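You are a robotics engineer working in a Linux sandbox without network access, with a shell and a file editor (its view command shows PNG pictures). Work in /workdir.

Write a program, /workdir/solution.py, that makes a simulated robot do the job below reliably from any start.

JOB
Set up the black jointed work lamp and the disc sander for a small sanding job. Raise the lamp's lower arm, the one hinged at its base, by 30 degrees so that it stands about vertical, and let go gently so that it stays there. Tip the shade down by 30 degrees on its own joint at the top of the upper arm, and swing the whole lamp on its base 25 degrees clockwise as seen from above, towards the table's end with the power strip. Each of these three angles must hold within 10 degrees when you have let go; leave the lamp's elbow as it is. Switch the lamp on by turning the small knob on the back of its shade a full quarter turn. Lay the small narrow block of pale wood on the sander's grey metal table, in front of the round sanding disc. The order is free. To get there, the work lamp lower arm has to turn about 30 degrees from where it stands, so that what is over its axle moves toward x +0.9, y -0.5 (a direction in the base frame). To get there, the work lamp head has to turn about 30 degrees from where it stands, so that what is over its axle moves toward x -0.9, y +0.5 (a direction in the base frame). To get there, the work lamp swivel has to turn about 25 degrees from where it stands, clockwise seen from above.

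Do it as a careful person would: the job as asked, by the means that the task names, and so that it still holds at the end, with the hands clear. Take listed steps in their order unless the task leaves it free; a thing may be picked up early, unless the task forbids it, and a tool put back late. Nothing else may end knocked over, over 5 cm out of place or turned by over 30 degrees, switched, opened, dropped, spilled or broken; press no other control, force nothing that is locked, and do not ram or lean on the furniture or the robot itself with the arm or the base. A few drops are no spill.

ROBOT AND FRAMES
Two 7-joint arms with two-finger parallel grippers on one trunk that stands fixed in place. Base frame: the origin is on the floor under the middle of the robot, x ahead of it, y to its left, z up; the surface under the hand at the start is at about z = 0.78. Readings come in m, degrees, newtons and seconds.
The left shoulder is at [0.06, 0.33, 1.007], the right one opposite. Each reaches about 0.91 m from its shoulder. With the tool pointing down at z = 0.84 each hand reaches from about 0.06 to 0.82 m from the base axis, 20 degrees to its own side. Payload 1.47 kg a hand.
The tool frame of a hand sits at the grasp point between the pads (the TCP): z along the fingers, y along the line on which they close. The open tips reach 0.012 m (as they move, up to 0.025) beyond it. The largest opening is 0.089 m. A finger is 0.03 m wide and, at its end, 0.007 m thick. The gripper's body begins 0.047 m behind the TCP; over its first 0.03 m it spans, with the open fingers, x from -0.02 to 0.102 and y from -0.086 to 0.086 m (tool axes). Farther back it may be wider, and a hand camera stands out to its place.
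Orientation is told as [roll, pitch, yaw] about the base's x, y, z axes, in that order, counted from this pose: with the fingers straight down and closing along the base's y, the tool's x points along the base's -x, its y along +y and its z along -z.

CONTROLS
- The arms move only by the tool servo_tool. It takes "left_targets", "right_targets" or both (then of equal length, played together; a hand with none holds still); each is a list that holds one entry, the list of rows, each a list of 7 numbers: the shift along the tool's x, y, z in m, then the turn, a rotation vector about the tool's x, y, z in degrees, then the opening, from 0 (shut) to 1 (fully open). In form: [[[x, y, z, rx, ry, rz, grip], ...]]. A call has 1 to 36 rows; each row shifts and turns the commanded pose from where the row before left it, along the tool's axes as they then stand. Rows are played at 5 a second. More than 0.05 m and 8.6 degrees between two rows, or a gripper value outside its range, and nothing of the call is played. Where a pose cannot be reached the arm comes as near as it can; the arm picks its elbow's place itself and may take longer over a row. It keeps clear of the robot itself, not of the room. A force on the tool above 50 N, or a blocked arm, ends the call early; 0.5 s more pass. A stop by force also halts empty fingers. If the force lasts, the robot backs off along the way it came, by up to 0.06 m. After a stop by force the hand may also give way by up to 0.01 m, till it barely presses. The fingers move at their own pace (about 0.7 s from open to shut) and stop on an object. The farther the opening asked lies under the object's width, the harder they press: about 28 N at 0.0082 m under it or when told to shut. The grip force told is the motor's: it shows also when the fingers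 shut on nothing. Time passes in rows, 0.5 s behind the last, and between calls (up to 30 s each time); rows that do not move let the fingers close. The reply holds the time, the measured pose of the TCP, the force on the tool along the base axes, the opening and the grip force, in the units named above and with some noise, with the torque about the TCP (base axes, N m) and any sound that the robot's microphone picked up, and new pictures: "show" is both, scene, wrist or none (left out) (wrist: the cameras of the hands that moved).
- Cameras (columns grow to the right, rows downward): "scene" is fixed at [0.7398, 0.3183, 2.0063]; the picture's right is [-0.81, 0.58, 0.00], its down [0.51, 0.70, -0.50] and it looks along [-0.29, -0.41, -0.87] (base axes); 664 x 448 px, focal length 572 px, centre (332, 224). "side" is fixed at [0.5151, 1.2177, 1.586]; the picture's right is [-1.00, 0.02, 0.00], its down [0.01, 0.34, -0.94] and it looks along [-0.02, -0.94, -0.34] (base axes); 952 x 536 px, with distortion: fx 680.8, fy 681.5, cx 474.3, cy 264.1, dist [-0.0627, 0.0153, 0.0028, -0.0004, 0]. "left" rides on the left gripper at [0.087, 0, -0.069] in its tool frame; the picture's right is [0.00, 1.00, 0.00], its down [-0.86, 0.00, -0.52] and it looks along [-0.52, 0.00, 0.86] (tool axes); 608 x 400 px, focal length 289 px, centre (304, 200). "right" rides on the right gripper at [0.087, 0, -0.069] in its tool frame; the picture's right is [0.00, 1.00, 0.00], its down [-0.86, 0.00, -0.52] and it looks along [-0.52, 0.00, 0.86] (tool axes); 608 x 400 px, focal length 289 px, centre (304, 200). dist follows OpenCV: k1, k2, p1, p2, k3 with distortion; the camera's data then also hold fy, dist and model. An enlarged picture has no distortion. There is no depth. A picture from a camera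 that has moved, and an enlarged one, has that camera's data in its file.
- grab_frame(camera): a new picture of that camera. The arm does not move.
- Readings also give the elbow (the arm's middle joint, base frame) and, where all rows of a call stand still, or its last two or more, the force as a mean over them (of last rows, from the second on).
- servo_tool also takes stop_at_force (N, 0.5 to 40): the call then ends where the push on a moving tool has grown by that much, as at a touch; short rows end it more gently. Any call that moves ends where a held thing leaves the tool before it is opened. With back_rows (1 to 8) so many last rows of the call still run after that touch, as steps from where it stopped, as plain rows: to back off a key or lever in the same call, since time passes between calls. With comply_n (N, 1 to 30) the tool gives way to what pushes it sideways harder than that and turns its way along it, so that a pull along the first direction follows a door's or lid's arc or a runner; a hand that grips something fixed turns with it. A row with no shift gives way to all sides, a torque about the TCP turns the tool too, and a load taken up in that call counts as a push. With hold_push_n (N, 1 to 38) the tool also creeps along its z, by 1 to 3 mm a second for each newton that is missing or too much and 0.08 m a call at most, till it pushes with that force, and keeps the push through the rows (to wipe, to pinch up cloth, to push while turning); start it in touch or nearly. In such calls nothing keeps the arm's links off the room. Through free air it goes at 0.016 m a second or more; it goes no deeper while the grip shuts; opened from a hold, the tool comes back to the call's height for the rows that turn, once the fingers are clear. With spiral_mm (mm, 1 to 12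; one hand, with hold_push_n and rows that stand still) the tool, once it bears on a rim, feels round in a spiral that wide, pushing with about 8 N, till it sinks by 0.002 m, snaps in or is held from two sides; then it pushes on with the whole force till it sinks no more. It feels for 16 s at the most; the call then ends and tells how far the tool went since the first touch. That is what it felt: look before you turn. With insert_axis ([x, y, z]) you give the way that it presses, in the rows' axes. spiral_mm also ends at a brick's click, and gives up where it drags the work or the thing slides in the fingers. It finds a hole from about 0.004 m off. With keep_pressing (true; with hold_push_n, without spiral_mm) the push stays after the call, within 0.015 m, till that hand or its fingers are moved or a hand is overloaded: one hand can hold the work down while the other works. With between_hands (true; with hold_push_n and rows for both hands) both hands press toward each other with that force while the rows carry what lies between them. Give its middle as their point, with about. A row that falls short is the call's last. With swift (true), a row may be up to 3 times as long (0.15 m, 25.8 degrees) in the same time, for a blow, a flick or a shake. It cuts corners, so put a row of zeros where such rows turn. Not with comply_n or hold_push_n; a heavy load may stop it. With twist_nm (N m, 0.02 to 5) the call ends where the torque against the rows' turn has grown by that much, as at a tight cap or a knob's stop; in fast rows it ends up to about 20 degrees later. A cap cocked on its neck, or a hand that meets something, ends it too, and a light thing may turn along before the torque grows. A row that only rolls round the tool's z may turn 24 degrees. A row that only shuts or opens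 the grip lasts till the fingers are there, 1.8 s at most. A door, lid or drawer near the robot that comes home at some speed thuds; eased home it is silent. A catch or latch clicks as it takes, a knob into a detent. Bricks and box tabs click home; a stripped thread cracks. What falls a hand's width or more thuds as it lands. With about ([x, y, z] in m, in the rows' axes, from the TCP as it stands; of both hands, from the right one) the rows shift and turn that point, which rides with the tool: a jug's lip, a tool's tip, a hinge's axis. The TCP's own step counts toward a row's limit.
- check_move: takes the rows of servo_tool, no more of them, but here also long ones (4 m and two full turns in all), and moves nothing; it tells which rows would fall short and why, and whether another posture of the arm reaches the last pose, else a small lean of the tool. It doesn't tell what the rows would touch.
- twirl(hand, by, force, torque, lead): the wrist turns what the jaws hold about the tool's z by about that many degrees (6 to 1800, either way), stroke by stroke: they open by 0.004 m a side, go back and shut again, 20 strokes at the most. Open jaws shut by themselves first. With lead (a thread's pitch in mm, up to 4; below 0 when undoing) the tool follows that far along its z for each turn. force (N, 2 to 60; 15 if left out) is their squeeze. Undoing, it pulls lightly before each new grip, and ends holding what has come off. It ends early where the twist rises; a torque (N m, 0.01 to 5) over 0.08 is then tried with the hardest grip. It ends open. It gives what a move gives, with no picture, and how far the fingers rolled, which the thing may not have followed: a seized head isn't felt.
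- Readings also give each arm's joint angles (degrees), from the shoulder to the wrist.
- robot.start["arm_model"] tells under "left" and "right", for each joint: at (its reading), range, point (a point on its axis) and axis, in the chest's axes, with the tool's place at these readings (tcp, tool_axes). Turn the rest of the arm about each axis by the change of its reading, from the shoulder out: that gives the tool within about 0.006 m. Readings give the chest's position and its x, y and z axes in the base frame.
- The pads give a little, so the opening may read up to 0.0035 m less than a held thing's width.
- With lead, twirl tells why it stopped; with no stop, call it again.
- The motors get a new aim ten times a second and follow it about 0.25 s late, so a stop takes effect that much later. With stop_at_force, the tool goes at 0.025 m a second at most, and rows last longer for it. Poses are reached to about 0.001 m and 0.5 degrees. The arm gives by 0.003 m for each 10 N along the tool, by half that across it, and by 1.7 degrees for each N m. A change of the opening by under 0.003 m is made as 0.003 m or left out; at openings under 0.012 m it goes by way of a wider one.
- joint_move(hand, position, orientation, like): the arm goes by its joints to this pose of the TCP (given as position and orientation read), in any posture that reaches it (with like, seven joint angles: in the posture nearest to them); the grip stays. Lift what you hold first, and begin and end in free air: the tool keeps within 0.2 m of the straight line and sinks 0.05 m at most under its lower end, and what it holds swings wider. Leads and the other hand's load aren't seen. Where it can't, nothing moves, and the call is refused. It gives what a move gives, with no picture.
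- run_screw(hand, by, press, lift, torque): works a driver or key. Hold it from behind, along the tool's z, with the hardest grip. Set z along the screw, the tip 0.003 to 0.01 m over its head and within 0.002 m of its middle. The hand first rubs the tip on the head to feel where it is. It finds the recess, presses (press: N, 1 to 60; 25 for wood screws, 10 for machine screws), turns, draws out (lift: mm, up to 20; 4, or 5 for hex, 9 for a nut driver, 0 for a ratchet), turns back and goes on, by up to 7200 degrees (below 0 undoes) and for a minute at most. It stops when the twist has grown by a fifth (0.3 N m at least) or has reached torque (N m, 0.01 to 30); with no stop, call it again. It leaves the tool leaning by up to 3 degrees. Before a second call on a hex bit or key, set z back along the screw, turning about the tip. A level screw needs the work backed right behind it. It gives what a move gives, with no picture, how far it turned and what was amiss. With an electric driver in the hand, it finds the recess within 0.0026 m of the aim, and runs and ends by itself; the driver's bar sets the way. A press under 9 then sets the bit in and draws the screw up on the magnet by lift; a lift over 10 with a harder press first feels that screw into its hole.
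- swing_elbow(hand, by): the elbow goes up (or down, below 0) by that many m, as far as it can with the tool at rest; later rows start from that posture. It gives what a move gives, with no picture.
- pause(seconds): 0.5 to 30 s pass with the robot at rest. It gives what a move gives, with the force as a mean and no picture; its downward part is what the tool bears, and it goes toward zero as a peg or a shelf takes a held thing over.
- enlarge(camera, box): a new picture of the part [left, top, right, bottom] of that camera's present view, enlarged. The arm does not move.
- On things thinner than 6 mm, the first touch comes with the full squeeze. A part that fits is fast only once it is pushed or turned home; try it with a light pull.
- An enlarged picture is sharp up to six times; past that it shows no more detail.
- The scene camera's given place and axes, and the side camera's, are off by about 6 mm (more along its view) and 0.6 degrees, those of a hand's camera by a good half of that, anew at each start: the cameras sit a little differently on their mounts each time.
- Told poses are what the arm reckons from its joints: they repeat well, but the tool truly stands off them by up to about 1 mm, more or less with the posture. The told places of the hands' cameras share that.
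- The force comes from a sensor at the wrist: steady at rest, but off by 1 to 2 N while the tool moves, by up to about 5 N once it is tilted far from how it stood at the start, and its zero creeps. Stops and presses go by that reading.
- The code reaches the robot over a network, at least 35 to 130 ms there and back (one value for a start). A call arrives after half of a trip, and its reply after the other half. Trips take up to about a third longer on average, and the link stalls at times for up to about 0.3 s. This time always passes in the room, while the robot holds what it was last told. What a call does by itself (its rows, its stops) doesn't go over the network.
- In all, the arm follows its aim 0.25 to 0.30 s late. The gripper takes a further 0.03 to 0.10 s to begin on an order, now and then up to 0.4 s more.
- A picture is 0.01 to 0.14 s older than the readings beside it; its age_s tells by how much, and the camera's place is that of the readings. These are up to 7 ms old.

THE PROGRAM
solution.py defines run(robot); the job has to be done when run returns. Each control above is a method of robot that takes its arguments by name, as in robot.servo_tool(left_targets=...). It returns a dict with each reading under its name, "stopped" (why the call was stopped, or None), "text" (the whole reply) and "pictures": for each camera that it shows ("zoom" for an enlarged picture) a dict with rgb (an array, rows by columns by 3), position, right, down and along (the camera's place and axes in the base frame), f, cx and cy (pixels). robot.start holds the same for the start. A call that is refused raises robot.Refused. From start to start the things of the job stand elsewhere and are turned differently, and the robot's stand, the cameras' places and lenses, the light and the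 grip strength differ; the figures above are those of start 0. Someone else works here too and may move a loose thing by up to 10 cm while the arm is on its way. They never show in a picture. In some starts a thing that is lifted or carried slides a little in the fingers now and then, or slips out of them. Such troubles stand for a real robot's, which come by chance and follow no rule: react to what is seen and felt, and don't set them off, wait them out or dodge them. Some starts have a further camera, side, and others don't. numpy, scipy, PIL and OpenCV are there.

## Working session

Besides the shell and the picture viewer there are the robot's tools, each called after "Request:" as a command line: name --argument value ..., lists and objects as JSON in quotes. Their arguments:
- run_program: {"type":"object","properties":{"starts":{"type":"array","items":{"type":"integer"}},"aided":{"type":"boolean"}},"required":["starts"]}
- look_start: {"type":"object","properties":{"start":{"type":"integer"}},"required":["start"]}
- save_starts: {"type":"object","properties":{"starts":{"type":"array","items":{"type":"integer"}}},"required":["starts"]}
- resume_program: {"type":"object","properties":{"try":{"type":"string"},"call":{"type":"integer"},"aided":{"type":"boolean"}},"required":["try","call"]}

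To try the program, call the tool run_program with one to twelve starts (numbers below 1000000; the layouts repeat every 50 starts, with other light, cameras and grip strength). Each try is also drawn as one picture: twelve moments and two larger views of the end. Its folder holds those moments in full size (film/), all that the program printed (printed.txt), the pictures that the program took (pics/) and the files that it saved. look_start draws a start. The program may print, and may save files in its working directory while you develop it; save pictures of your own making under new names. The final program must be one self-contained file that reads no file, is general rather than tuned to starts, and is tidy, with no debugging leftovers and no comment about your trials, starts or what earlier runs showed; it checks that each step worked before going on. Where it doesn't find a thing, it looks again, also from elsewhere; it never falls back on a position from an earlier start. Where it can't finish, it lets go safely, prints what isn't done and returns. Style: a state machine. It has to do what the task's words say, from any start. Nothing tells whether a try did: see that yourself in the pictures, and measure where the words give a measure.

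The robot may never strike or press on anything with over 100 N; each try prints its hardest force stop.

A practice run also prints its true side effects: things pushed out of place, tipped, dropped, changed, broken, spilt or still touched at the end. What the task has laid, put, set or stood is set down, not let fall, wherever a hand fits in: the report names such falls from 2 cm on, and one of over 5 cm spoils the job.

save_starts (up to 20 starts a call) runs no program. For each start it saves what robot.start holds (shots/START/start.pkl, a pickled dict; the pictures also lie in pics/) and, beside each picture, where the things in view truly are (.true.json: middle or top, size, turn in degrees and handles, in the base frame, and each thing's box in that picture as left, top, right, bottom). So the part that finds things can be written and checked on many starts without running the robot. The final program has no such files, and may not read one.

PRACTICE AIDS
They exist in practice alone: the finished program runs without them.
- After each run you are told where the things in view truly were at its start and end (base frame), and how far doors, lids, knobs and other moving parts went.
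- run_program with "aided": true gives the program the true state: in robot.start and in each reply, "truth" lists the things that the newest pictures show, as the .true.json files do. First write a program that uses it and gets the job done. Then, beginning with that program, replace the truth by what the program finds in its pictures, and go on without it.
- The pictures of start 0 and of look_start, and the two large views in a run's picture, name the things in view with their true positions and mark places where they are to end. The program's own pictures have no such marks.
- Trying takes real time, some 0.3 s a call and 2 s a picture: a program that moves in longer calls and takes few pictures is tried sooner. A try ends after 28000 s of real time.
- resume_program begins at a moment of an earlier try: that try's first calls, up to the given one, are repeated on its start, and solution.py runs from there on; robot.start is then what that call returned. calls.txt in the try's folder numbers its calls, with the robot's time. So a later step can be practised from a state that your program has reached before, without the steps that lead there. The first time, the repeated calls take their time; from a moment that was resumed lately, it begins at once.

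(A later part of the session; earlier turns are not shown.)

View /workdir/runs/023_start118/film.png

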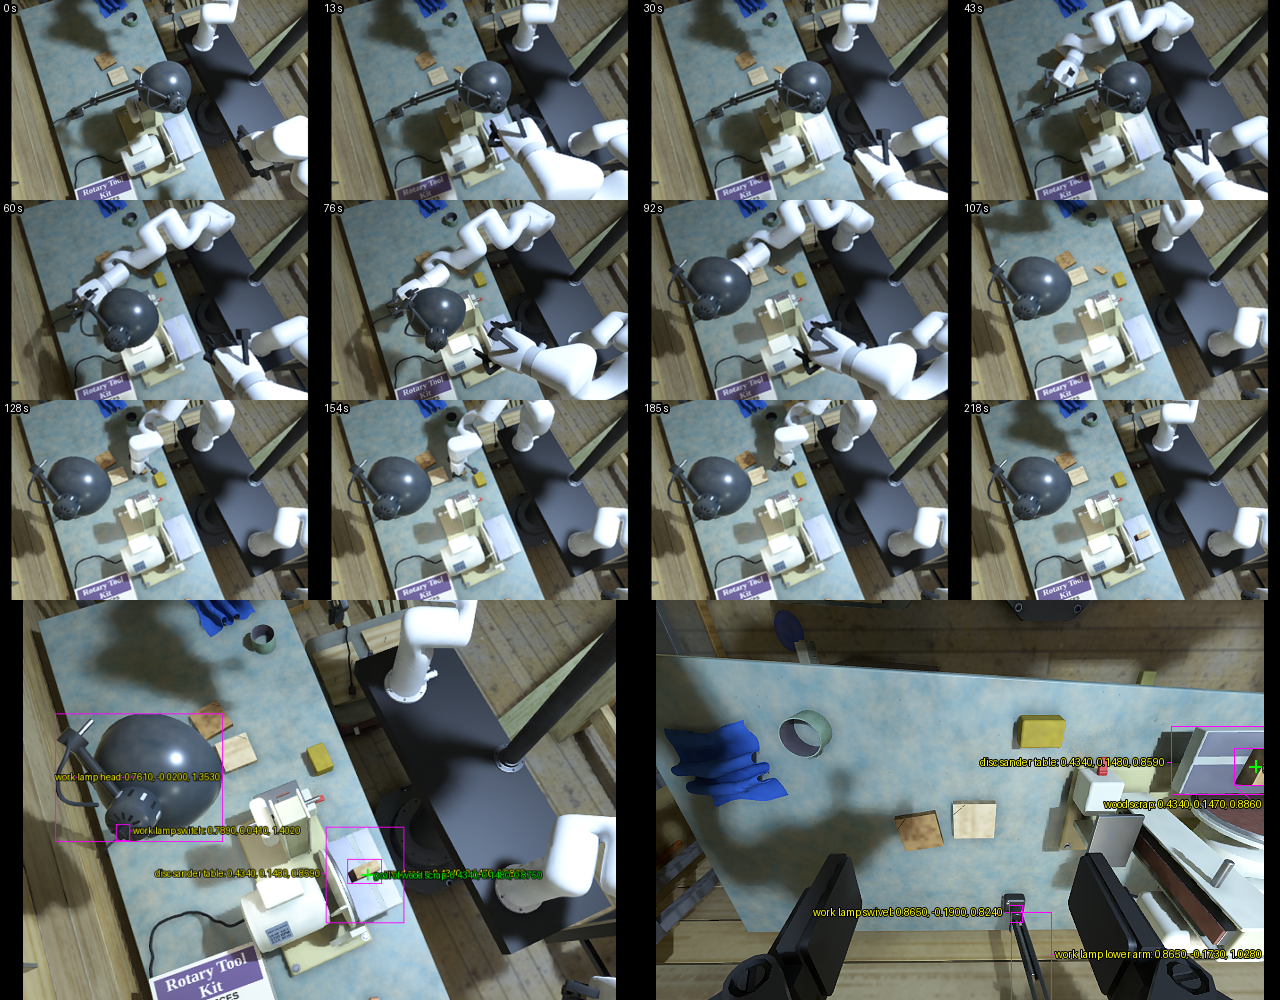

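Request:
run_program --starts '[20,21,22,23,24,25,26,27,28,29,30,31]'

```text
start 20: the program ran to its end; ended at 157 s after 101 calls; force stops 0; side effects: none; picture: runs/024_start20/film.png
truly, at the start (base frame, m): work lamp lower arm middle [0.828, -0.126, 0.997], turned to 0.0 degrees (shut -35.0, open 10.0); work lamp head middle [0.521, 0.056, 1.24], turned to 0.0 degrees (shut -40.0, open 40.0); work lamp swivel middle [0.915, -0.19, 0.824], turned to 22.0 degrees (shut -46.0, open 40.0); work lamp switch middle [0.52, 0.122, 1.29], turned to 0.0 degrees (shut 0.0, open 90.0); wood scrap middle [0.549, -0.258, 0.793], turned 178.0 degrees; disc sander table middle [0.484, 0.148, 0.859], turned to 0.0 degrees (shut 0.0, open 22.0); disc sander disc middle [0.553, 0.16, 0.913], turned to 0.0 degrees (shut 0.0, open 360.0)
truly, at the end (base frame, m): work lamp lower arm middle [0.914, -0.173, 1.028], turned to -28.3 degrees (shut -35.0, open 10.0); work lamp head middle [0.809, -0.017, 1.356], turned to 27.9 degrees (shut -40.0, open 40.0); work lamp swivel middle [0.915, -0.19, 0.824], turned to -3.9 degrees (shut -46.0, open 40.0); work lamp switch middle [0.838, 0.042, 1.406], turned to 89.5 degrees (shut 0.0, open 90.0); wood scrap middle [0.49, 0.147, 0.885], turned -177.0 degrees; disc sander table middle [0.484, 0.148, 0.859], turned to 0.0 degrees (shut 0.0, open 22.0); power strip switch middle [0.465, 0.528, 0.838], turned to 36.0 degrees (shut 0.0, open 36.0)
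truly, parts that move: work lamp lower arm turns from -35 (shut) to 10 (open) degrees: 0 at the start, -28.3 to 0 on the way, -28.3 at the end; work lamp head turns from -40 (shut) to 40 (open) degrees: 0 at the start, 0 to 27.9 on the way, 27.9 at the end; work lamp swivel turns from -46 (shut) to 40 (open) degrees: 22 at the start, -3.9 to 22 on the way, -3.9 at the end; work lamp switch turns from 0 (shut) to 90 (open) degrees: 0 at the start, 0 to 89.5 on the way, 89.5 at the end; disc sander table turns from 0 (shut) to 22 (open) degrees: 0 at the start, 0 to 0 on the way, 0 at the end; disc sander disc turns from 0 (shut) to 360 (open) degrees: 0 at the start, 0 to 0 on the way, 0 at the end; work lamp upper arm turns from -40 (shut) to 15 (open) degrees: 0 at the start, 0 to 0.3 on the way, 0.3 at the end; disc sander switch turns from 0 (shut) to 36 (open) degrees: -0 at the start, -0 to -0 on the way, -0 at the end
The job is done.

start 21: the program ran to its end; ended at 160 s after 101 calls; force stops 0; side effects: none; picture: runs/024_start21/film.png
truly, at the start (base frame, m): work lamp lower arm middle [0.828, -0.076, 0.997], turned to 0.0 degrees (shut -35.0, open 10.0); work lamp head middle [0.521, 0.106, 1.24], turned to 0.0 degrees (shut -40.0, open 40.0); work lamp swivel middle [0.915, -0.14, 0.824], turned to 22.0 degrees (shut -46.0, open 40.0); work lamp switch middle [0.52, 0.172, 1.29], turned to 0.0 degrees (shut 0.0, open 90.0); wood scrap middle [0.572, -0.344, 0.793], turned 37.0 degrees; disc sander table middle [0.484, 0.198, 0.859], turned to 0.0 degrees (shut 0.0, open 22.0); disc sander disc middle [0.553, 0.21, 0.913], turned to 0.0 degrees (shut 0.0, open 360.0); belt cleaning block middle [0.45, -0.327, 0.8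], turned -180.0 degrees
truly, at the end (base frame, m): work lamp lower arm middle [0.915, -0.123, 1.028], turned to -28.6 degrees (shut -35.0, open 10.0); work lamp head middle [0.811, 0.03, 1.355], turned to 29.0 degrees (shut -40.0, open 40.0); work lamp swivel middle [0.915, -0.14, 0.824], turned to -3.8 degrees (shut -46.0, open 40.0); work lamp switch middle [0.839, 0.09, 1.404], turned to 89.8 degrees (shut 0.0, open 90.0); wood scrap middle [0.489, 0.197, 0.885], turned -175.0 degrees; disc sander table middle [0.484, 0.198, 0.859], turned to 0.0 degrees (shut 0.0, open 22.0); belt cleaning block middle [0.45, -0.327, 0.8], turned -180.0 degrees
truly, parts that move: work lamp lower arm turns from -35 (shut) to 10 (open) degrees: 0 at the start, -28.6 to 0 on the way, -28.6 at the end; work lamp head turns from -40 (shut) to 40 (open) degrees: 0 at the start, 0 to 29 on the way, 29 at the end; work lamp swivel turns from -46 (shut) to 40 (open) degrees: 22 at the start, -3.9 to 22 on the way, -3.8 at the end; work lamp switch turns from 0 (shut) to 90 (open) degrees: 0 at the start, 0 to 89.8 on the way, 89.8 at the end; disc sander table turns from 0 (shut) to 22 (open) degrees: 0 at the start, 0 to 0 on the way, 0 at the end; disc sander disc turns from 0 (shut) to 360 (open) degrees: 0 at the start, 0 to 0 on the way, 0 at the end; work lamp upper arm turns from -40 (shut) to 15 (open) degrees: 0 at the start, 0 to 0.3 on the way, 0.3 at the end; disc sander switch turns from 0 (shut) to 36 (open) degrees: -0 at the start, -0 to -0 on the way, -0 at the end
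The job is done.

start 22: the program ran to its end; ended at 162 s after 101 calls; force stops 0; side effects: none; picture: runs/024_start22/film.png
truly, at the start (base frame, m): work lamp lower arm middle [0.778, -0.026, 0.997], turned to 0.0 degrees (shut -35.0, open 10.0); work lamp head middle [0.471, 0.156, 1.24], turned to 0.0 degrees (shut -40.0, open 40.0); work lamp swivel middle [0.865, -0.09, 0.824], turned to 22.0 degrees (shut -46.0, open 40.0); work lamp switch middle [0.47, 0.222, 1.29], turned to 0.0 degrees (shut 0.0, open 90.0); wood scrap middle [0.463, -0.341, 0.793], turned -45.0 degrees; disc sander table middle [0.434, 0.248, 0.859], turned to 0.0 degrees (shut 0.0, open 22.0); disc sander disc middle [0.503, 0.26, 0.913], turned to 0.0 degrees (shut 0.0, open 360.0); work lamp upper arm middle [0.616, 0.067, 1.224], turned to 0.0 degrees (shut -40.0, open 15.0)
truly, at the end (base frame, m): work lamp lower arm middle [0.864, -0.072, 1.028], turned to -28.2 degrees (shut -35.0, open 10.0); work lamp head middle [0.759, 0.085, 1.356], turned to 27.6 degrees (shut -40.0, open 40.0); work lamp swivel middle [0.865, -0.09, 0.824], turned to -4.1 degrees (shut -46.0, open 40.0); work lamp switch middle [0.788, 0.144, 1.406], turned to 89.5 degrees (shut 0.0, open 90.0); wood scrap middle [0.436, 0.246, 0.885], turned 5.0 degrees; disc sander table middle [0.434, 0.248, 0.859], turned to 0.0 degrees (shut 0.0, open 22.0)
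truly, parts that move: work lamp lower arm turns from -35 (shut) to 10 (open) degrees: 0 at the start, -28.2 to 0 on the way, -28.2 at the end; work lamp head turns from -40 (shut) to 40 (open) degrees: 0 at the start, 0 to 27.6 on the way, 27.6 at the end; work lamp swivel turns from -46 (shut) to 40 (open) degrees: 22 at the start, -4.1 to 22.2 on the way, -4.1 at the end; work lamp switch turns from 0 (shut) to 90 (open) degrees: 0 at the start, 0 to 89.5 on the way, 89.5 at the end; disc sander table turns from 0 (shut) to 22 (open) degrees: 0 at the start, 0 to 0 on the way, 0 at the end; disc sander disc turns from 0 (shut) to 360 (open) degrees: 0 at the start, 0 to 0 on the way, 0 at the end; work lamp upper arm turns from -40 (shut) to 15 (open) degrees: 0 at the start, 0 to 0.3 on the way, 0.3 at the end; disc sander switch turns from 0 (shut) to 36 (open) degrees: -0 at the start, -0 to -0 on the way, -0 at the end
The job is done.

start 23: the program ran to its end; ended at 211 s after 124 calls; force stops 0; side effects: none; picture: runs/024_start23/film.png
truly, at the start (base frame, m): work lamp lower arm middle [0.778, -0.126, 0.997], turned to 0.0 degrees (shut -35.0, open 10.0); work lamp head middle [0.471, 0.056, 1.24], turned to 0.0 degrees (shut -40.0, open 40.0); work lamp swivel middle [0.865, -0.19, 0.824], turned to 22.0 degrees (shut -46.0, open 40.0); work lamp switch middle [0.47, 0.122, 1.29], turned to 0.0 degrees (shut 0.0, open 90.0); wood scrap middle [0.551, -0.545, 0.793], turned -151.0 degrees; disc sander table middle [0.434, 0.148, 0.859], turned to 0.0 degrees (shut 0.0, open 22.0); disc sander disc middle [0.503, 0.16, 0.913], turned to 0.0 degrees (shut 0.0, open 360.0); work lamp upper arm middle [0.616, -0.033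, 1.224], turned to 0.0 degrees (shut -40.0, open 15.0); belt cleaning block middle [0.4, -0.342, 0.8], turned -180.0 degrees; power strip switch middle [0.415, 0.528, 0.838], turned to 36.0 degrees (shut 0.0, open 36.0)
truly, at the end (base frame, m): work lamp lower arm middle [0.864, -0.173, 1.028], turned to -28.3 degrees (shut -35.0, open 10.0); work lamp head middle [0.761, -0.02, 1.349], turned to 31.7 degrees (shut -40.0, open 40.0); work lamp swivel middle [0.865, -0.19, 0.824], turned to -3.9 degrees (shut -46.0, open 40.0); work lamp switch middle [0.788, 0.042, 1.396], turned to 89.3 degrees (shut 0.0, open 90.0); wood scrap middle [0.434, 0.147, 0.885], turned -5.0 degrees; disc sander table middle [0.434, 0.148, 0.859], turned to 0.0 degrees (shut 0.0, open 22.0); belt cleaning block middle [0.4, -0.342, 0.8], turned -180.0 degrees
truly, parts that move: work lamp lower arm turns from -35 (shut) to 10 (open) degrees: 0 at the start, -28.3 to 0 on the way, -28.3 at the end; work lamp head turns from -40 (shut) to 40 (open) degrees: 0 at the start, 0 to 31.7 on the way, 31.7 at the end; work lamp swivel turns from -46 (shut) to 40 (open) degrees: 22 at the start, -4 to 22 on the way, -3.9 at the end; work lamp switch turns from 0 (shut) to 90 (open) degrees: 0 at the start, 0 to 89.3 on the way, 89.3 at the end; disc sander table turns from 0 (shut) to 22 (open) degrees: 0 at the start, 0 to 0 on the way, 0 at the end; disc sander disc turns from 0 (shut) to 360 (open) degrees: 0 at the start, 0 to 0 on the way, 0 at the end; work lamp upper arm turns from -40 (shut) to 15 (open) degrees: 0 at the start, 0 to 0.3 on the way, 0.3 at the end; power strip switch turns from 0 (shut) to 36 (open) degrees: 36 at the start, 36 to 36 on the way, 36 at the end
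place_block: stopped in row 23 (right hand): the held thing left the tool; the commanded pose is now the measured one
The job is done.

start 24: the program ran to its end; ended at 166 s after 101 calls; force stops 0; side effects: none; picture: runs/024_start24/film.png
truly, at the start (base frame, m): work lamp lower arm middle [0.778, -0.076, 0.997], turned to 0.0 degrees (shut -35.0, open 10.0); work lamp head middle [0.471, 0.106, 1.24], turned to 0.0 degrees (shut -40.0, open 40.0); work lamp swivel middle [0.865, -0.14, 0.824], turned to 22.0 degrees (shut -46.0, open 40.0); work lamp switch middle [0.47, 0.172, 1.29], turned to 0.0 degrees (shut 0.0, open 90.0); wood scrap middle [0.537, -0.478, 0.793], turned -174.0 degrees; disc sander table middle [0.434, 0.198, 0.859], turned to 0.0 degrees (shut 0.0, open 22.0); disc sander disc middle [0.503, 0.21, 0.913], turned to 0.0 degrees (shut 0.0, open 360.0); work lamp upper arm middle [0.616, 0.017, 1.224], turned to 0.0 degrees (shut -40.0, open 15.0)
truly, at the end (base frame, m): work lamp lower arm middle [0.864, -0.122, 1.028], turned to -28.1 degrees (shut -35.0, open 10.0); work lamp head middle [0.759, 0.032, 1.351], turned to 30.1 degrees (shut -40.0, open 40.0); work lamp swivel middle [0.865, -0.14, 0.824], turned to -3.8 degrees (shut -46.0, open 40.0); work lamp switch middle [0.787, 0.094, 1.399], turned to 89.5 degrees (shut 0.0, open 90.0); wood scrap middle [0.436, 0.199, 0.885], turned 5.0 degrees; disc sander table middle [0.434, 0.198, 0.859], turned to 0.0 degrees (shut 0.0, open 22.0); power strip switch middle [0.415, 0.578, 0.838], turned to 36.0 degrees (shut 0.0, open 36.0)
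truly, parts that move: work lamp lower arm turns from -35 (shut) to 10 (open) degrees: 0 at the start, -28.1 to 0 on the way, -28.1 at the end; work lamp head turns from -40 (shut) to 40 (open) degrees: 0 at the start, 0 to 30.1 on the way, 30.1 at the end; work lamp swivel turns from -46 (shut) to 40 (open) degrees: 22 at the start, -3.9 to 22 on the way, -3.8 at the end; work lamp switch turns from 0 (shut) to 90 (open) degrees: 0 at the start, 0 to 89.5 on the way, 89.5 at the end; disc sander table turns from 0 (shut) to 22 (open) degrees: 0 at the start, 0 to 0 on the way, 0 at the end; disc sander disc turns from 0 (shut) to 360 (open) degrees: 0 at the start, 0 to 0 on the way, 0 at the end; work lamp upper arm turns from -40 (shut) to 15 (open) degrees: 0 at the start, 0 to 0.3 on the way, 0.3 at the end; disc sander switch turns from 0 (shut) to 36 (open) degrees: -0 at the start, -0 to -0 on the way, -0 at the end
The job is done.

start 25: the program ran to its end; ended at 165 s after 103 calls; force stops 0; side effects: none; picture: runs/024_start25/film.png
truly, at the start (base frame, m): work lamp lower arm middle [0.828, -0.126, 0.997], turned to 0.0 degrees (shut -35.0, open 10.0); work lamp head middle [0.521, 0.056, 1.24], turned to 0.0 degrees (shut -40.0, open 40.0); work lamp swivel middle [0.915, -0.19, 0.824], turned to 22.0 degrees (shut -46.0, open 40.0); work lamp switch middle [0.52, 0.122, 1.29], turned to 0.0 degrees (shut 0.0, open 90.0); wood scrap middle [0.466, -0.398, 0.793], turned 178.0 degrees; disc sander table middle [0.484, 0.148, 0.859], turned to 0.0 degrees (shut 0.0, open 22.0); disc sander disc middle [0.553, 0.16, 0.913], turned to 0.0 degrees (shut 0.0, open 360.0); belt cleaning block middle [0.45, -0.287, 0.8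], turned -180.0 degrees
truly, at the end (base frame, m): work lamp lower arm middle [0.916, -0.175, 1.028], turned to -29.0 degrees (shut -35.0, open 10.0); work lamp head middle [0.816, -0.023, 1.353], turned to 31.0 degrees (shut -40.0, open 40.0); work lamp swivel middle [0.915, -0.19, 0.824], turned to -4.7 degrees (shut -46.0, open 40.0); work lamp switch middle [0.845, 0.038, 1.401], turned to 89.7 degrees (shut 0.0, open 90.0); wood scrap middle [0.481, 0.151, 0.885], turned 4.0 degrees; disc sander table middle [0.484, 0.148, 0.859], turned to 0.0 degrees (shut 0.0, open 22.0); power strip switch middle [0.465, 0.528, 0.838], turned to 36.0 degrees (shut 0.0, open 36.0); belt cleaning block middle [0.45, -0.287, 0.8], turned -180.0 degrees
truly, parts that move: work lamp lower arm turns from -35 (shut) to 10 (open) degrees: 0 at the start, -29 to 0 on the way, -29 at the end; work lamp head turns from -40 (shut) to 40 (open) degrees: 0 at the start, 0 to 31 on the way, 31 at the end; work lamp swivel turns from -46 (shut) to 40 (open) degrees: 22 at the start, -4.7 to 22 on the way, -4.7 at the end; work lamp switch turns from 0 (shut) to 90 (open) degrees: 0 at the start, 0 to 89.7 on the way, 89.7 at the end; disc sander table turns from 0 (shut) to 22 (open) degrees: 0 at the start, 0 to 0 on the way, 0 at the end; disc sander disc turns from 0 (shut) to 360 (open) degrees: 0 at the start, 0 to 0 on the way, 0 at the end; work lamp upper arm turns from -40 (shut) to 15 (open) degrees: 0 at the start, 0 to 0.3 on the way, 0.3 at the end; disc sander switch turns from 0 (shut) to 36 (open) degrees: -0 at the start, -0 to -0 on the way, -0 at the end
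The job is done.

start 26: the program ran to its end; ended at 165 s after 101 calls; force stops 0; side effects: none; picture: runs/024_start26/film.png
truly, at the start (base frame, m): work lamp lower arm middle [0.778, -0.076, 0.997], turned to 0.0 degrees (shut -35.0, open 10.0); work lamp head middle [0.471, 0.106, 1.24], turned to 0.0 degrees (shut -40.0, open 40.0); work lamp swivel middle [0.865, -0.14, 0.824], turned to 22.0 degrees (shut -46.0, open 40.0); work lamp switch middle [0.47, 0.172, 1.29], turned to 0.0 degrees (shut 0.0, open 90.0); wood scrap middle [0.603, -0.486, 0.793], turned -50.0 degrees; disc sander table middle [0.434, 0.198, 0.859], turned to 0.0 degrees (shut 0.0, open 22.0); disc sander disc middle [0.503, 0.21, 0.913], turned to 0.0 degrees (shut 0.0, open 360.0); work lamp upper arm middle [0.616, 0.017, 1.224], turned to 0.0 degrees (shut -40.0, open 15.0)
truly, at the end (base frame, m): work lamp lower arm middle [0.865, -0.122, 1.028], turned to -28.2 degrees (shut -35.0, open 10.0); work lamp head middle [0.762, 0.034, 1.353], turned to 29.4 degrees (shut -40.0, open 40.0); work lamp swivel middle [0.865, -0.14, 0.824], turned to -4.7 degrees (shut -46.0, open 40.0); work lamp switch middle [0.791, 0.094, 1.402], turned to 89.6 degrees (shut 0.0, open 90.0); wood scrap middle [0.434, 0.199, 0.885], turned 5.0 degrees; disc sander table middle [0.434, 0.198, 0.859], turned to 0.0 degrees (shut 0.0, open 22.0)
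truly, parts that move: work lamp lower arm turns from -35 (shut) to 10 (open) degrees: 0 at the start, -28.2 to 0 on the way, -28.2 at the end; work lamp head turns from -40 (shut) to 40 (open) degrees: 0 at the start, 0 to 29.4 on the way, 29.4 at the end; work lamp swivel turns from -46 (shut) to 40 (open) degrees: 22 at the start, -4.7 to 22 on the way, -4.7 at the end; work lamp switch turns from 0 (shut) to 90 (open) degrees: 0 at the start, 0 to 89.6 on the way, 89.6 at the end; disc sander table turns from 0 (shut) to 22 (open) degrees: 0 at the start, 0 to 0 on the way, 0 at the end; disc sander disc turns from 0 (shut) to 360 (open) degrees: 0 at the start, 0 to 0 on the way, 0 at the end; work lamp upper arm turns from -40 (shut) to 15 (open) degrees: 0 at the start, 0 to 0.3 on the way, 0.3 at the end; disc sander switch turns from 0 (shut) to 36 (open) degrees: -0 at the start, -0 to -0 on the way, -0 at the end
The job is done.

start 27: the program ran to its end; ended at 166 s after 104 calls; force stops 0; side effects: none; picture: runs/024_start27/film.png
truly, at the start (base frame, m): work lamp lower arm middle [0.778, -0.026, 0.997], turned to 0.0 degrees (shut -35.0, open 10.0); work lamp head middle [0.471, 0.156, 1.24], turned to 0.0 degrees (shut -40.0, open 40.0); work lamp swivel middle [0.865, -0.09, 0.824], turned to 22.0 degrees (shut -46.0, open 40.0); work lamp switch middle [0.47, 0.222, 1.29], turned to 0.0 degrees (shut 0.0, open 90.0); wood scrap middle [0.386, -0.397, 0.793], turned -8.0 degrees; disc sander table middle [0.434, 0.248, 0.859], turned to 0.0 degrees (shut 0.0, open 22.0); disc sander disc middle [0.503, 0.26, 0.913], turned to 0.0 degrees (shut 0.0, open 360.0); work lamp upper arm middle [0.616, 0.067, 1.224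], turned to 0.0 degrees (shut -40.0, open 15.0)
truly, at the end (base frame, m): work lamp lower arm middle [0.864, -0.072, 1.028], turned to -28.3 degrees (shut -35.0, open 10.0); work lamp head middle [0.759, 0.082, 1.353], turned to 29.5 degrees (shut -40.0, open 40.0); work lamp swivel middle [0.865, -0.09, 0.824], turned to -3.7 degrees (shut -46.0, open 40.0); work lamp switch middle [0.787, 0.143, 1.401], turned to 89.7 degrees (shut 0.0, open 90.0); wood scrap middle [0.438, 0.245, 0.885], turned -176.0 degrees; disc sander table middle [0.434, 0.248, 0.859], turned to 0.0 degrees (shut 0.0, open 22.0)
truly, parts that move: work lamp lower arm turns from -35 (shut) to 10 (open) degrees: 0 at the start, -28.3 to 0 on the way, -28.3 at the end; work lamp head turns from -40 (shut) to 40 (open) degrees: 0 at the start, 0 to 29.5 on the way, 29.5 at the end; work lamp swivel turns from -46 (shut) to 40 (open) degrees: 22 at the start, -4 to 22 on the way, -3.7 at the end; work lamp switch turns from 0 (shut) to 90 (open) degrees: 0 at the start, 0 to 89.7 on the way, 89.7 at the end; disc sander table turns from 0 (shut) to 22 (open) degrees: 0 at the start, 0 to 0 on the way, 0 at the end; disc sander disc turns from 0 (shut) to 360 (open) degrees: 0 at the start, 0 to 0 on the way, 0 at the end; work lamp upper arm turns from -40 (shut) to 15 (open) degrees: 0 at the start, 0 to 0.3 on the way, 0.3 at the end; disc sander switch turns from 0 (shut) to 36 (open) degrees: -0 at the start, -0 to -0 on the way, -0 at the end
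The job is done.

start 28: the program ran to its end; ended at 167 s after 103 calls; force stops 0; side effects: none; picture: runs/024_start28/film.png
truly, at the start (base frame, m): work lamp lower arm middle [0.728, -0.126, 0.997], turned to 0.0 degrees (shut -35.0, open 10.0); work lamp head middle [0.421, 0.056, 1.24], turned to 0.0 degrees (shut -40.0, open 40.0); work lamp swivel middle [0.815, -0.19, 0.824], turned to 22.0 degrees (shut -46.0, open 40.0); work lamp switch middle [0.42, 0.122, 1.29], turned to 0.0 degrees (shut 0.0, open 90.0); wood scrap middle [0.327, -0.453, 0.793], turned 135.0 degrees; disc sander table middle [0.384, 0.148, 0.859], turned to 0.0 degrees (shut 0.0, open 22.0); disc sander disc middle [0.453, 0.16, 0.913], turned to 0.0 degrees (shut 0.0, open 360.0); work lamp upper arm middle [0.566, -0.033, 1.224], turned to 0.0 degrees (shut -40.0, open 15.0); power strip switch middle [0.365, 0.528, 0.838], turned to 36.0 degrees (shut 0.0, open 36.0); belt cleaning block middle [0.404, -0.25, 0.8], turned -180.0 degrees
truly, at the end (base frame, m): work lamp lower arm middle [0.816, -0.175, 1.028], turned to -29.0 degrees (shut -35.0, open 10.0); work lamp head middle [0.714, -0.023, 1.355], turned to 29.7 degrees (shut -40.0, open 40.0); work lamp swivel middle [0.815, -0.19, 0.824], turned to -4.2 degrees (shut -46.0, open 40.0); work lamp switch middle [0.743, 0.037, 1.404], turned to 89.7 degrees (shut 0.0, open 90.0); wood scrap middle [0.39, 0.146, 0.885], turned -176.0 degrees; disc sander table middle [0.384, 0.148, 0.859], turned to 0.0 degrees (shut 0.0, open 22.0); belt cleaning block middle [0.404, -0.25, 0.8], turned -180.0 degrees; disc sander plug middle [0.462, 0.521, 0.848], turned -180.0 degrees
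truly, parts that move: work lamp lower arm turns from -35 (shut) to 10 (open) degrees: 0 at the start, -29 to 0.1 on the way, -29 at the end; work lamp head turns from -40 (shut) to 40 (open) degrees: 0 at the start, 0 to 29.7 on the way, 29.7 at the end; work lamp swivel turns from -46 (shut) to 40 (open) degrees: 22 at the start, -4.2 to 22 on the way, -4.2 at the end; work lamp switch turns from 0 (shut) to 90 (open) degrees: 0 at the start, 0 to 89.7 on the way, 89.7 at the end; disc sander table turns from 0 (shut) to 22 (open) degrees: 0 at the start, 0 to 0 on the way, 0 at the end; disc sander disc turns from 0 (shut) to 360 (open) degrees: 0 at the start, 0 to 0 on the way, 0 at the end; work lamp upper arm turns from -40 (shut) to 15 (open) degrees: 0 at the start, 0 to 0.3 on the way, 0.3 at the end; power strip switch turns from 0 (shut) to 36 (open) degrees: 36 at the start, 36 to 36 on the way, 36 at the end
The job is done.

start 29: the program ran to its end; ended at 159 s after 102 calls; force stops 0; side effects: none; picture: runs/024_start29/film.png
truly, at the start (base frame, m): work lamp lower arm middle [0.778, -0.126, 0.997], turned to 0.0 degrees (shut -35.0, open 10.0); work lamp head middle [0.471, 0.056, 1.24], turned to 0.0 degrees (shut -40.0, open 40.0); work lamp swivel middle [0.865, -0.19, 0.824], turned to 22.0 degrees (shut -46.0, open 40.0); work lamp switch middle [0.47, 0.122, 1.29], turned to 0.0 degrees (shut 0.0, open 90.0); wood scrap middle [0.42, -0.497, 0.793], turned -152.0 degrees; disc sander table middle [0.434, 0.148, 0.859], turned to 0.0 degrees (shut 0.0, open 22.0); disc sander disc middle [0.503, 0.16, 0.913], turned to 0.0 degrees (shut 0.0, open 360.0); work lamp upper arm middle [0.616, -0.033, 1.224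], turned to 0.0 degrees (shut -40.0, open 15.0); power strip switch middle [0.415, 0.528, 0.838], turned to 36.0 degrees (shut 0.0, open 36.0)
truly, at the end (base frame, m): work lamp lower arm middle [0.865, -0.173, 1.028], turned to -28.3 degrees (shut -35.0, open 10.0); work lamp head middle [0.761, -0.018, 1.352], turned to 30.0 degrees (shut -40.0, open 40.0); work lamp swivel middle [0.865, -0.19, 0.824], turned to -4.3 degrees (shut -46.0, open 40.0); work lamp switch middle [0.789, 0.043, 1.4], turned to 89.7 degrees (shut 0.0, open 90.0); wood scrap middle [0.442, 0.15, 0.885], turned 4.0 degrees; disc sander table middle [0.434, 0.148, 0.859], turned to 0.0 degrees (shut 0.0, open 22.0)
truly, parts that move: work lamp lower arm turns from -35 (shut) to 10 (open) degrees: 0 at the start, -28.3 to 0 on the way, -28.3 at the end; work lamp head turns from -40 (shut) to 40 (open) degrees: 0 at the start, 0 to 30 on the way, 30 at the end; work lamp swivel turns from -46 (shut) to 40 (open) degrees: 22 at the start, -4.3 to 22.1 on the way, -4.3 at the end; work lamp switch turns from 0 (shut) to 90 (open) degrees: 0 at the start, 0 to 89.7 on the way, 89.7 at the end; disc sander table turns from 0 (shut) to 22 (open) degrees: 0 at the start, 0 to 0 on the way, 0 at the end; disc sander disc turns from 0 (shut) to 360 (open) degrees: 0 at the start, 0 to 0 on the way, 0 at the end; work lamp upper arm turns from -40 (shut) to 15 (open) degrees: 0 at the start, 0 to 0.3 on the way, 0.3 at the end; power strip switch turns from 0 (shut) to 36 (open) degrees: 36 at the start, 36 to 36 on the way, 36 at the end
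The job is done.

start 30: the program ran to its end; ended at 166 s after 102 calls; force stops 0; side effects: none; picture: runs/024_start30/film.png
truly, at the start (base frame, m): work lamp lower arm middle [0.778, -0.026, 0.997], turned to 0.0 degrees (shut -35.0, open 10.0); work lamp head middle [0.471, 0.156, 1.24], turned to 0.0 degrees (shut -40.0, open 40.0); work lamp swivel middle [0.865, -0.09, 0.824], turned to 22.0 degrees (shut -46.0, open 40.0); work lamp switch middle [0.47, 0.222, 1.29], turned to 0.0 degrees (shut 0.0, open 90.0); wood scrap middle [0.438, -0.235, 0.793], turned 61.0 degrees; disc sander table middle [0.434, 0.248, 0.859], turned to 0.0 degrees (shut 0.0, open 22.0); disc sander disc middle [0.503, 0.26, 0.913], turned to 0.0 degrees (shut 0.0, open 360.0); work lamp upper arm middle [0.616, 0.067, 1.224], turned to 0.0 degrees (shut -40.0, open 15.0)
truly, at the end (base frame, m): work lamp lower arm middle [0.866, -0.075, 1.028], turned to -29.1 degrees (shut -35.0, open 10.0); work lamp head middle [0.766, 0.079, 1.358], turned to 28.2 degrees (shut -40.0, open 40.0); work lamp swivel middle [0.865, -0.09, 0.824], turned to -5.0 degrees (shut -46.0, open 40.0); work lamp switch middle [0.796, 0.137, 1.408], turned to 89.6 degrees (shut 0.0, open 90.0); wood scrap middle [0.436, 0.249, 0.885], turned -175.0 degrees; disc sander table middle [0.434, 0.248, 0.859], turned to 0.1 degrees (shut 0.0, open 22.0)
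truly, parts that move: work lamp lower arm turns from -35 (shut) to 10 (open) degrees: 0 at the start, -29.1 to 0.1 on the way, -29.1 at the end; work lamp head turns from -40 (shut) to 40 (open) degrees: 0 at the start, -0.1 to 28.2 on the way, 28.2 at the end; work lamp swivel turns from -46 (shut) to 40 (open) degrees: 22 at the start, -5.1 to 22 on the way, -5 at the end; work lamp switch turns from 0 (shut) to 90 (open) degrees: 0 at the start, 0 to 89.6 on the way, 89.6 at the end; disc sander table turns from 0 (shut) to 22 (open) degrees: 0 at the start, 0 to 0.1 on the way, 0.1 at the end; disc sander disc turns from 0 (shut) to 360 (open) degrees: 0 at the start, 0 to 0 on the way, 0 at the end; work lamp upper arm turns from -40 (shut) to 15 (open) degrees: 0 at the start, 0 to 0.3 on the way, 0.3 at the end; disc sander switch turns from 0 (shut) to 36 (open) degrees: -0 at the start, -0 to -0 on the way, -0 at the end
The job is done.

start 31: the program ran to its end; ended at 184 s after 119 calls; force stops 0; side effects: none; picture: runs/024_start31/film.png
truly, at the start (base frame, m): work lamp lower arm middle [0.828, -0.176, 0.997], turned to 0.0 degrees (shut -35.0, open 10.0); work lamp head middle [0.521, 0.006, 1.24], turned to 0.0 degrees (shut -40.0, open 40.0); work lamp swivel middle [0.915, -0.24, 0.824], turned to 22.0 degrees (shut -46.0, open 40.0); work lamp switch middle [0.52, 0.072, 1.29], turned to 0.0 degrees (shut 0.0, open 90.0); wood scrap middle [0.439, -0.307, 0.793], turned -18.0 degrees; disc sander table middle [0.484, 0.098, 0.859], turned to 0.0 degrees (shut 0.0, open 22.0); work lamp upper arm middle [0.666, -0.083, 1.224], turned to 0.0 degrees (shut -40.0, open 15.0); power strip switch middle [0.465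, 0.478, 0.838], turned to 36.0 degrees (shut 0.0, open 36.0); disc sander disc middle [0.553, 0.11, 0.913], turned to 0.0 degrees (shut 0.0, open 360.0)
truly, at the end (base frame, m): work lamp lower arm middle [0.914, -0.221, 1.028], turned to -27.8 degrees (shut -35.0, open 10.0); work lamp head middle [0.81, -0.065, 1.348], turned to 31.1 degrees (shut -40.0, open 40.0); work lamp swivel middle [0.915, -0.24, 0.824], turned to -4.6 degrees (shut -46.0, open 40.0); work lamp switch middle [0.838, -0.003, 1.396], turned to 89.8 degrees (shut 0.0, open 90.0); wood scrap middle [0.484, 0.102, 0.885], turned 5.0 degrees; disc sander table middle [0.484, 0.098, 0.859], turned to 0.0 degrees (shut 0.0, open 22.0); power strip switch middle [0.465, 0.478, 0.838], turned to 36.0 degrees (shut 0.0, open 36.0)
truly, parts that move: work lamp lower arm turns from -35 (shut) to 10 (open) degrees: 0 at the start, -27.8 to 0.1 on the way, -27.8 at the end; work lamp head turns from -40 (shut) to 40 (open) degrees: 0 at the start, 0 to 31.1 on the way, 31.1 at the end; work lamp swivel turns from -46 (shut) to 40 (open) degrees: 22 at the start, -4.6 to 22 on the way, -4.6 at the end; work lamp switch turns from 0 (shut) to 90 (open) degrees: 0 at the start, 0 to 89.8 on the way, 89.8 at the end; disc sander table turns from 0 (shut) to 22 (open) degrees: 0 at the start, 0 to 0 on the way, 0 at the end; work lamp upper arm turns from -40 (shut) to 15 (open) degrees: 0 at the start, 0 to 0.3 on the way, 0.3 at the end; power strip switch turns from 0 (shut) to 36 (open) degrees: 36 at the start, 36 to 36 on the way, 36 at the end; disc sander disc turns from 0 (shut) to 360 (open) degrees: 0 at the start, 0 to 0 on the way, 0 at the end
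place_block: stopped in row 3 (right hand): the held thing left the tool; the commanded pose is now the measured one
The job is done.
```

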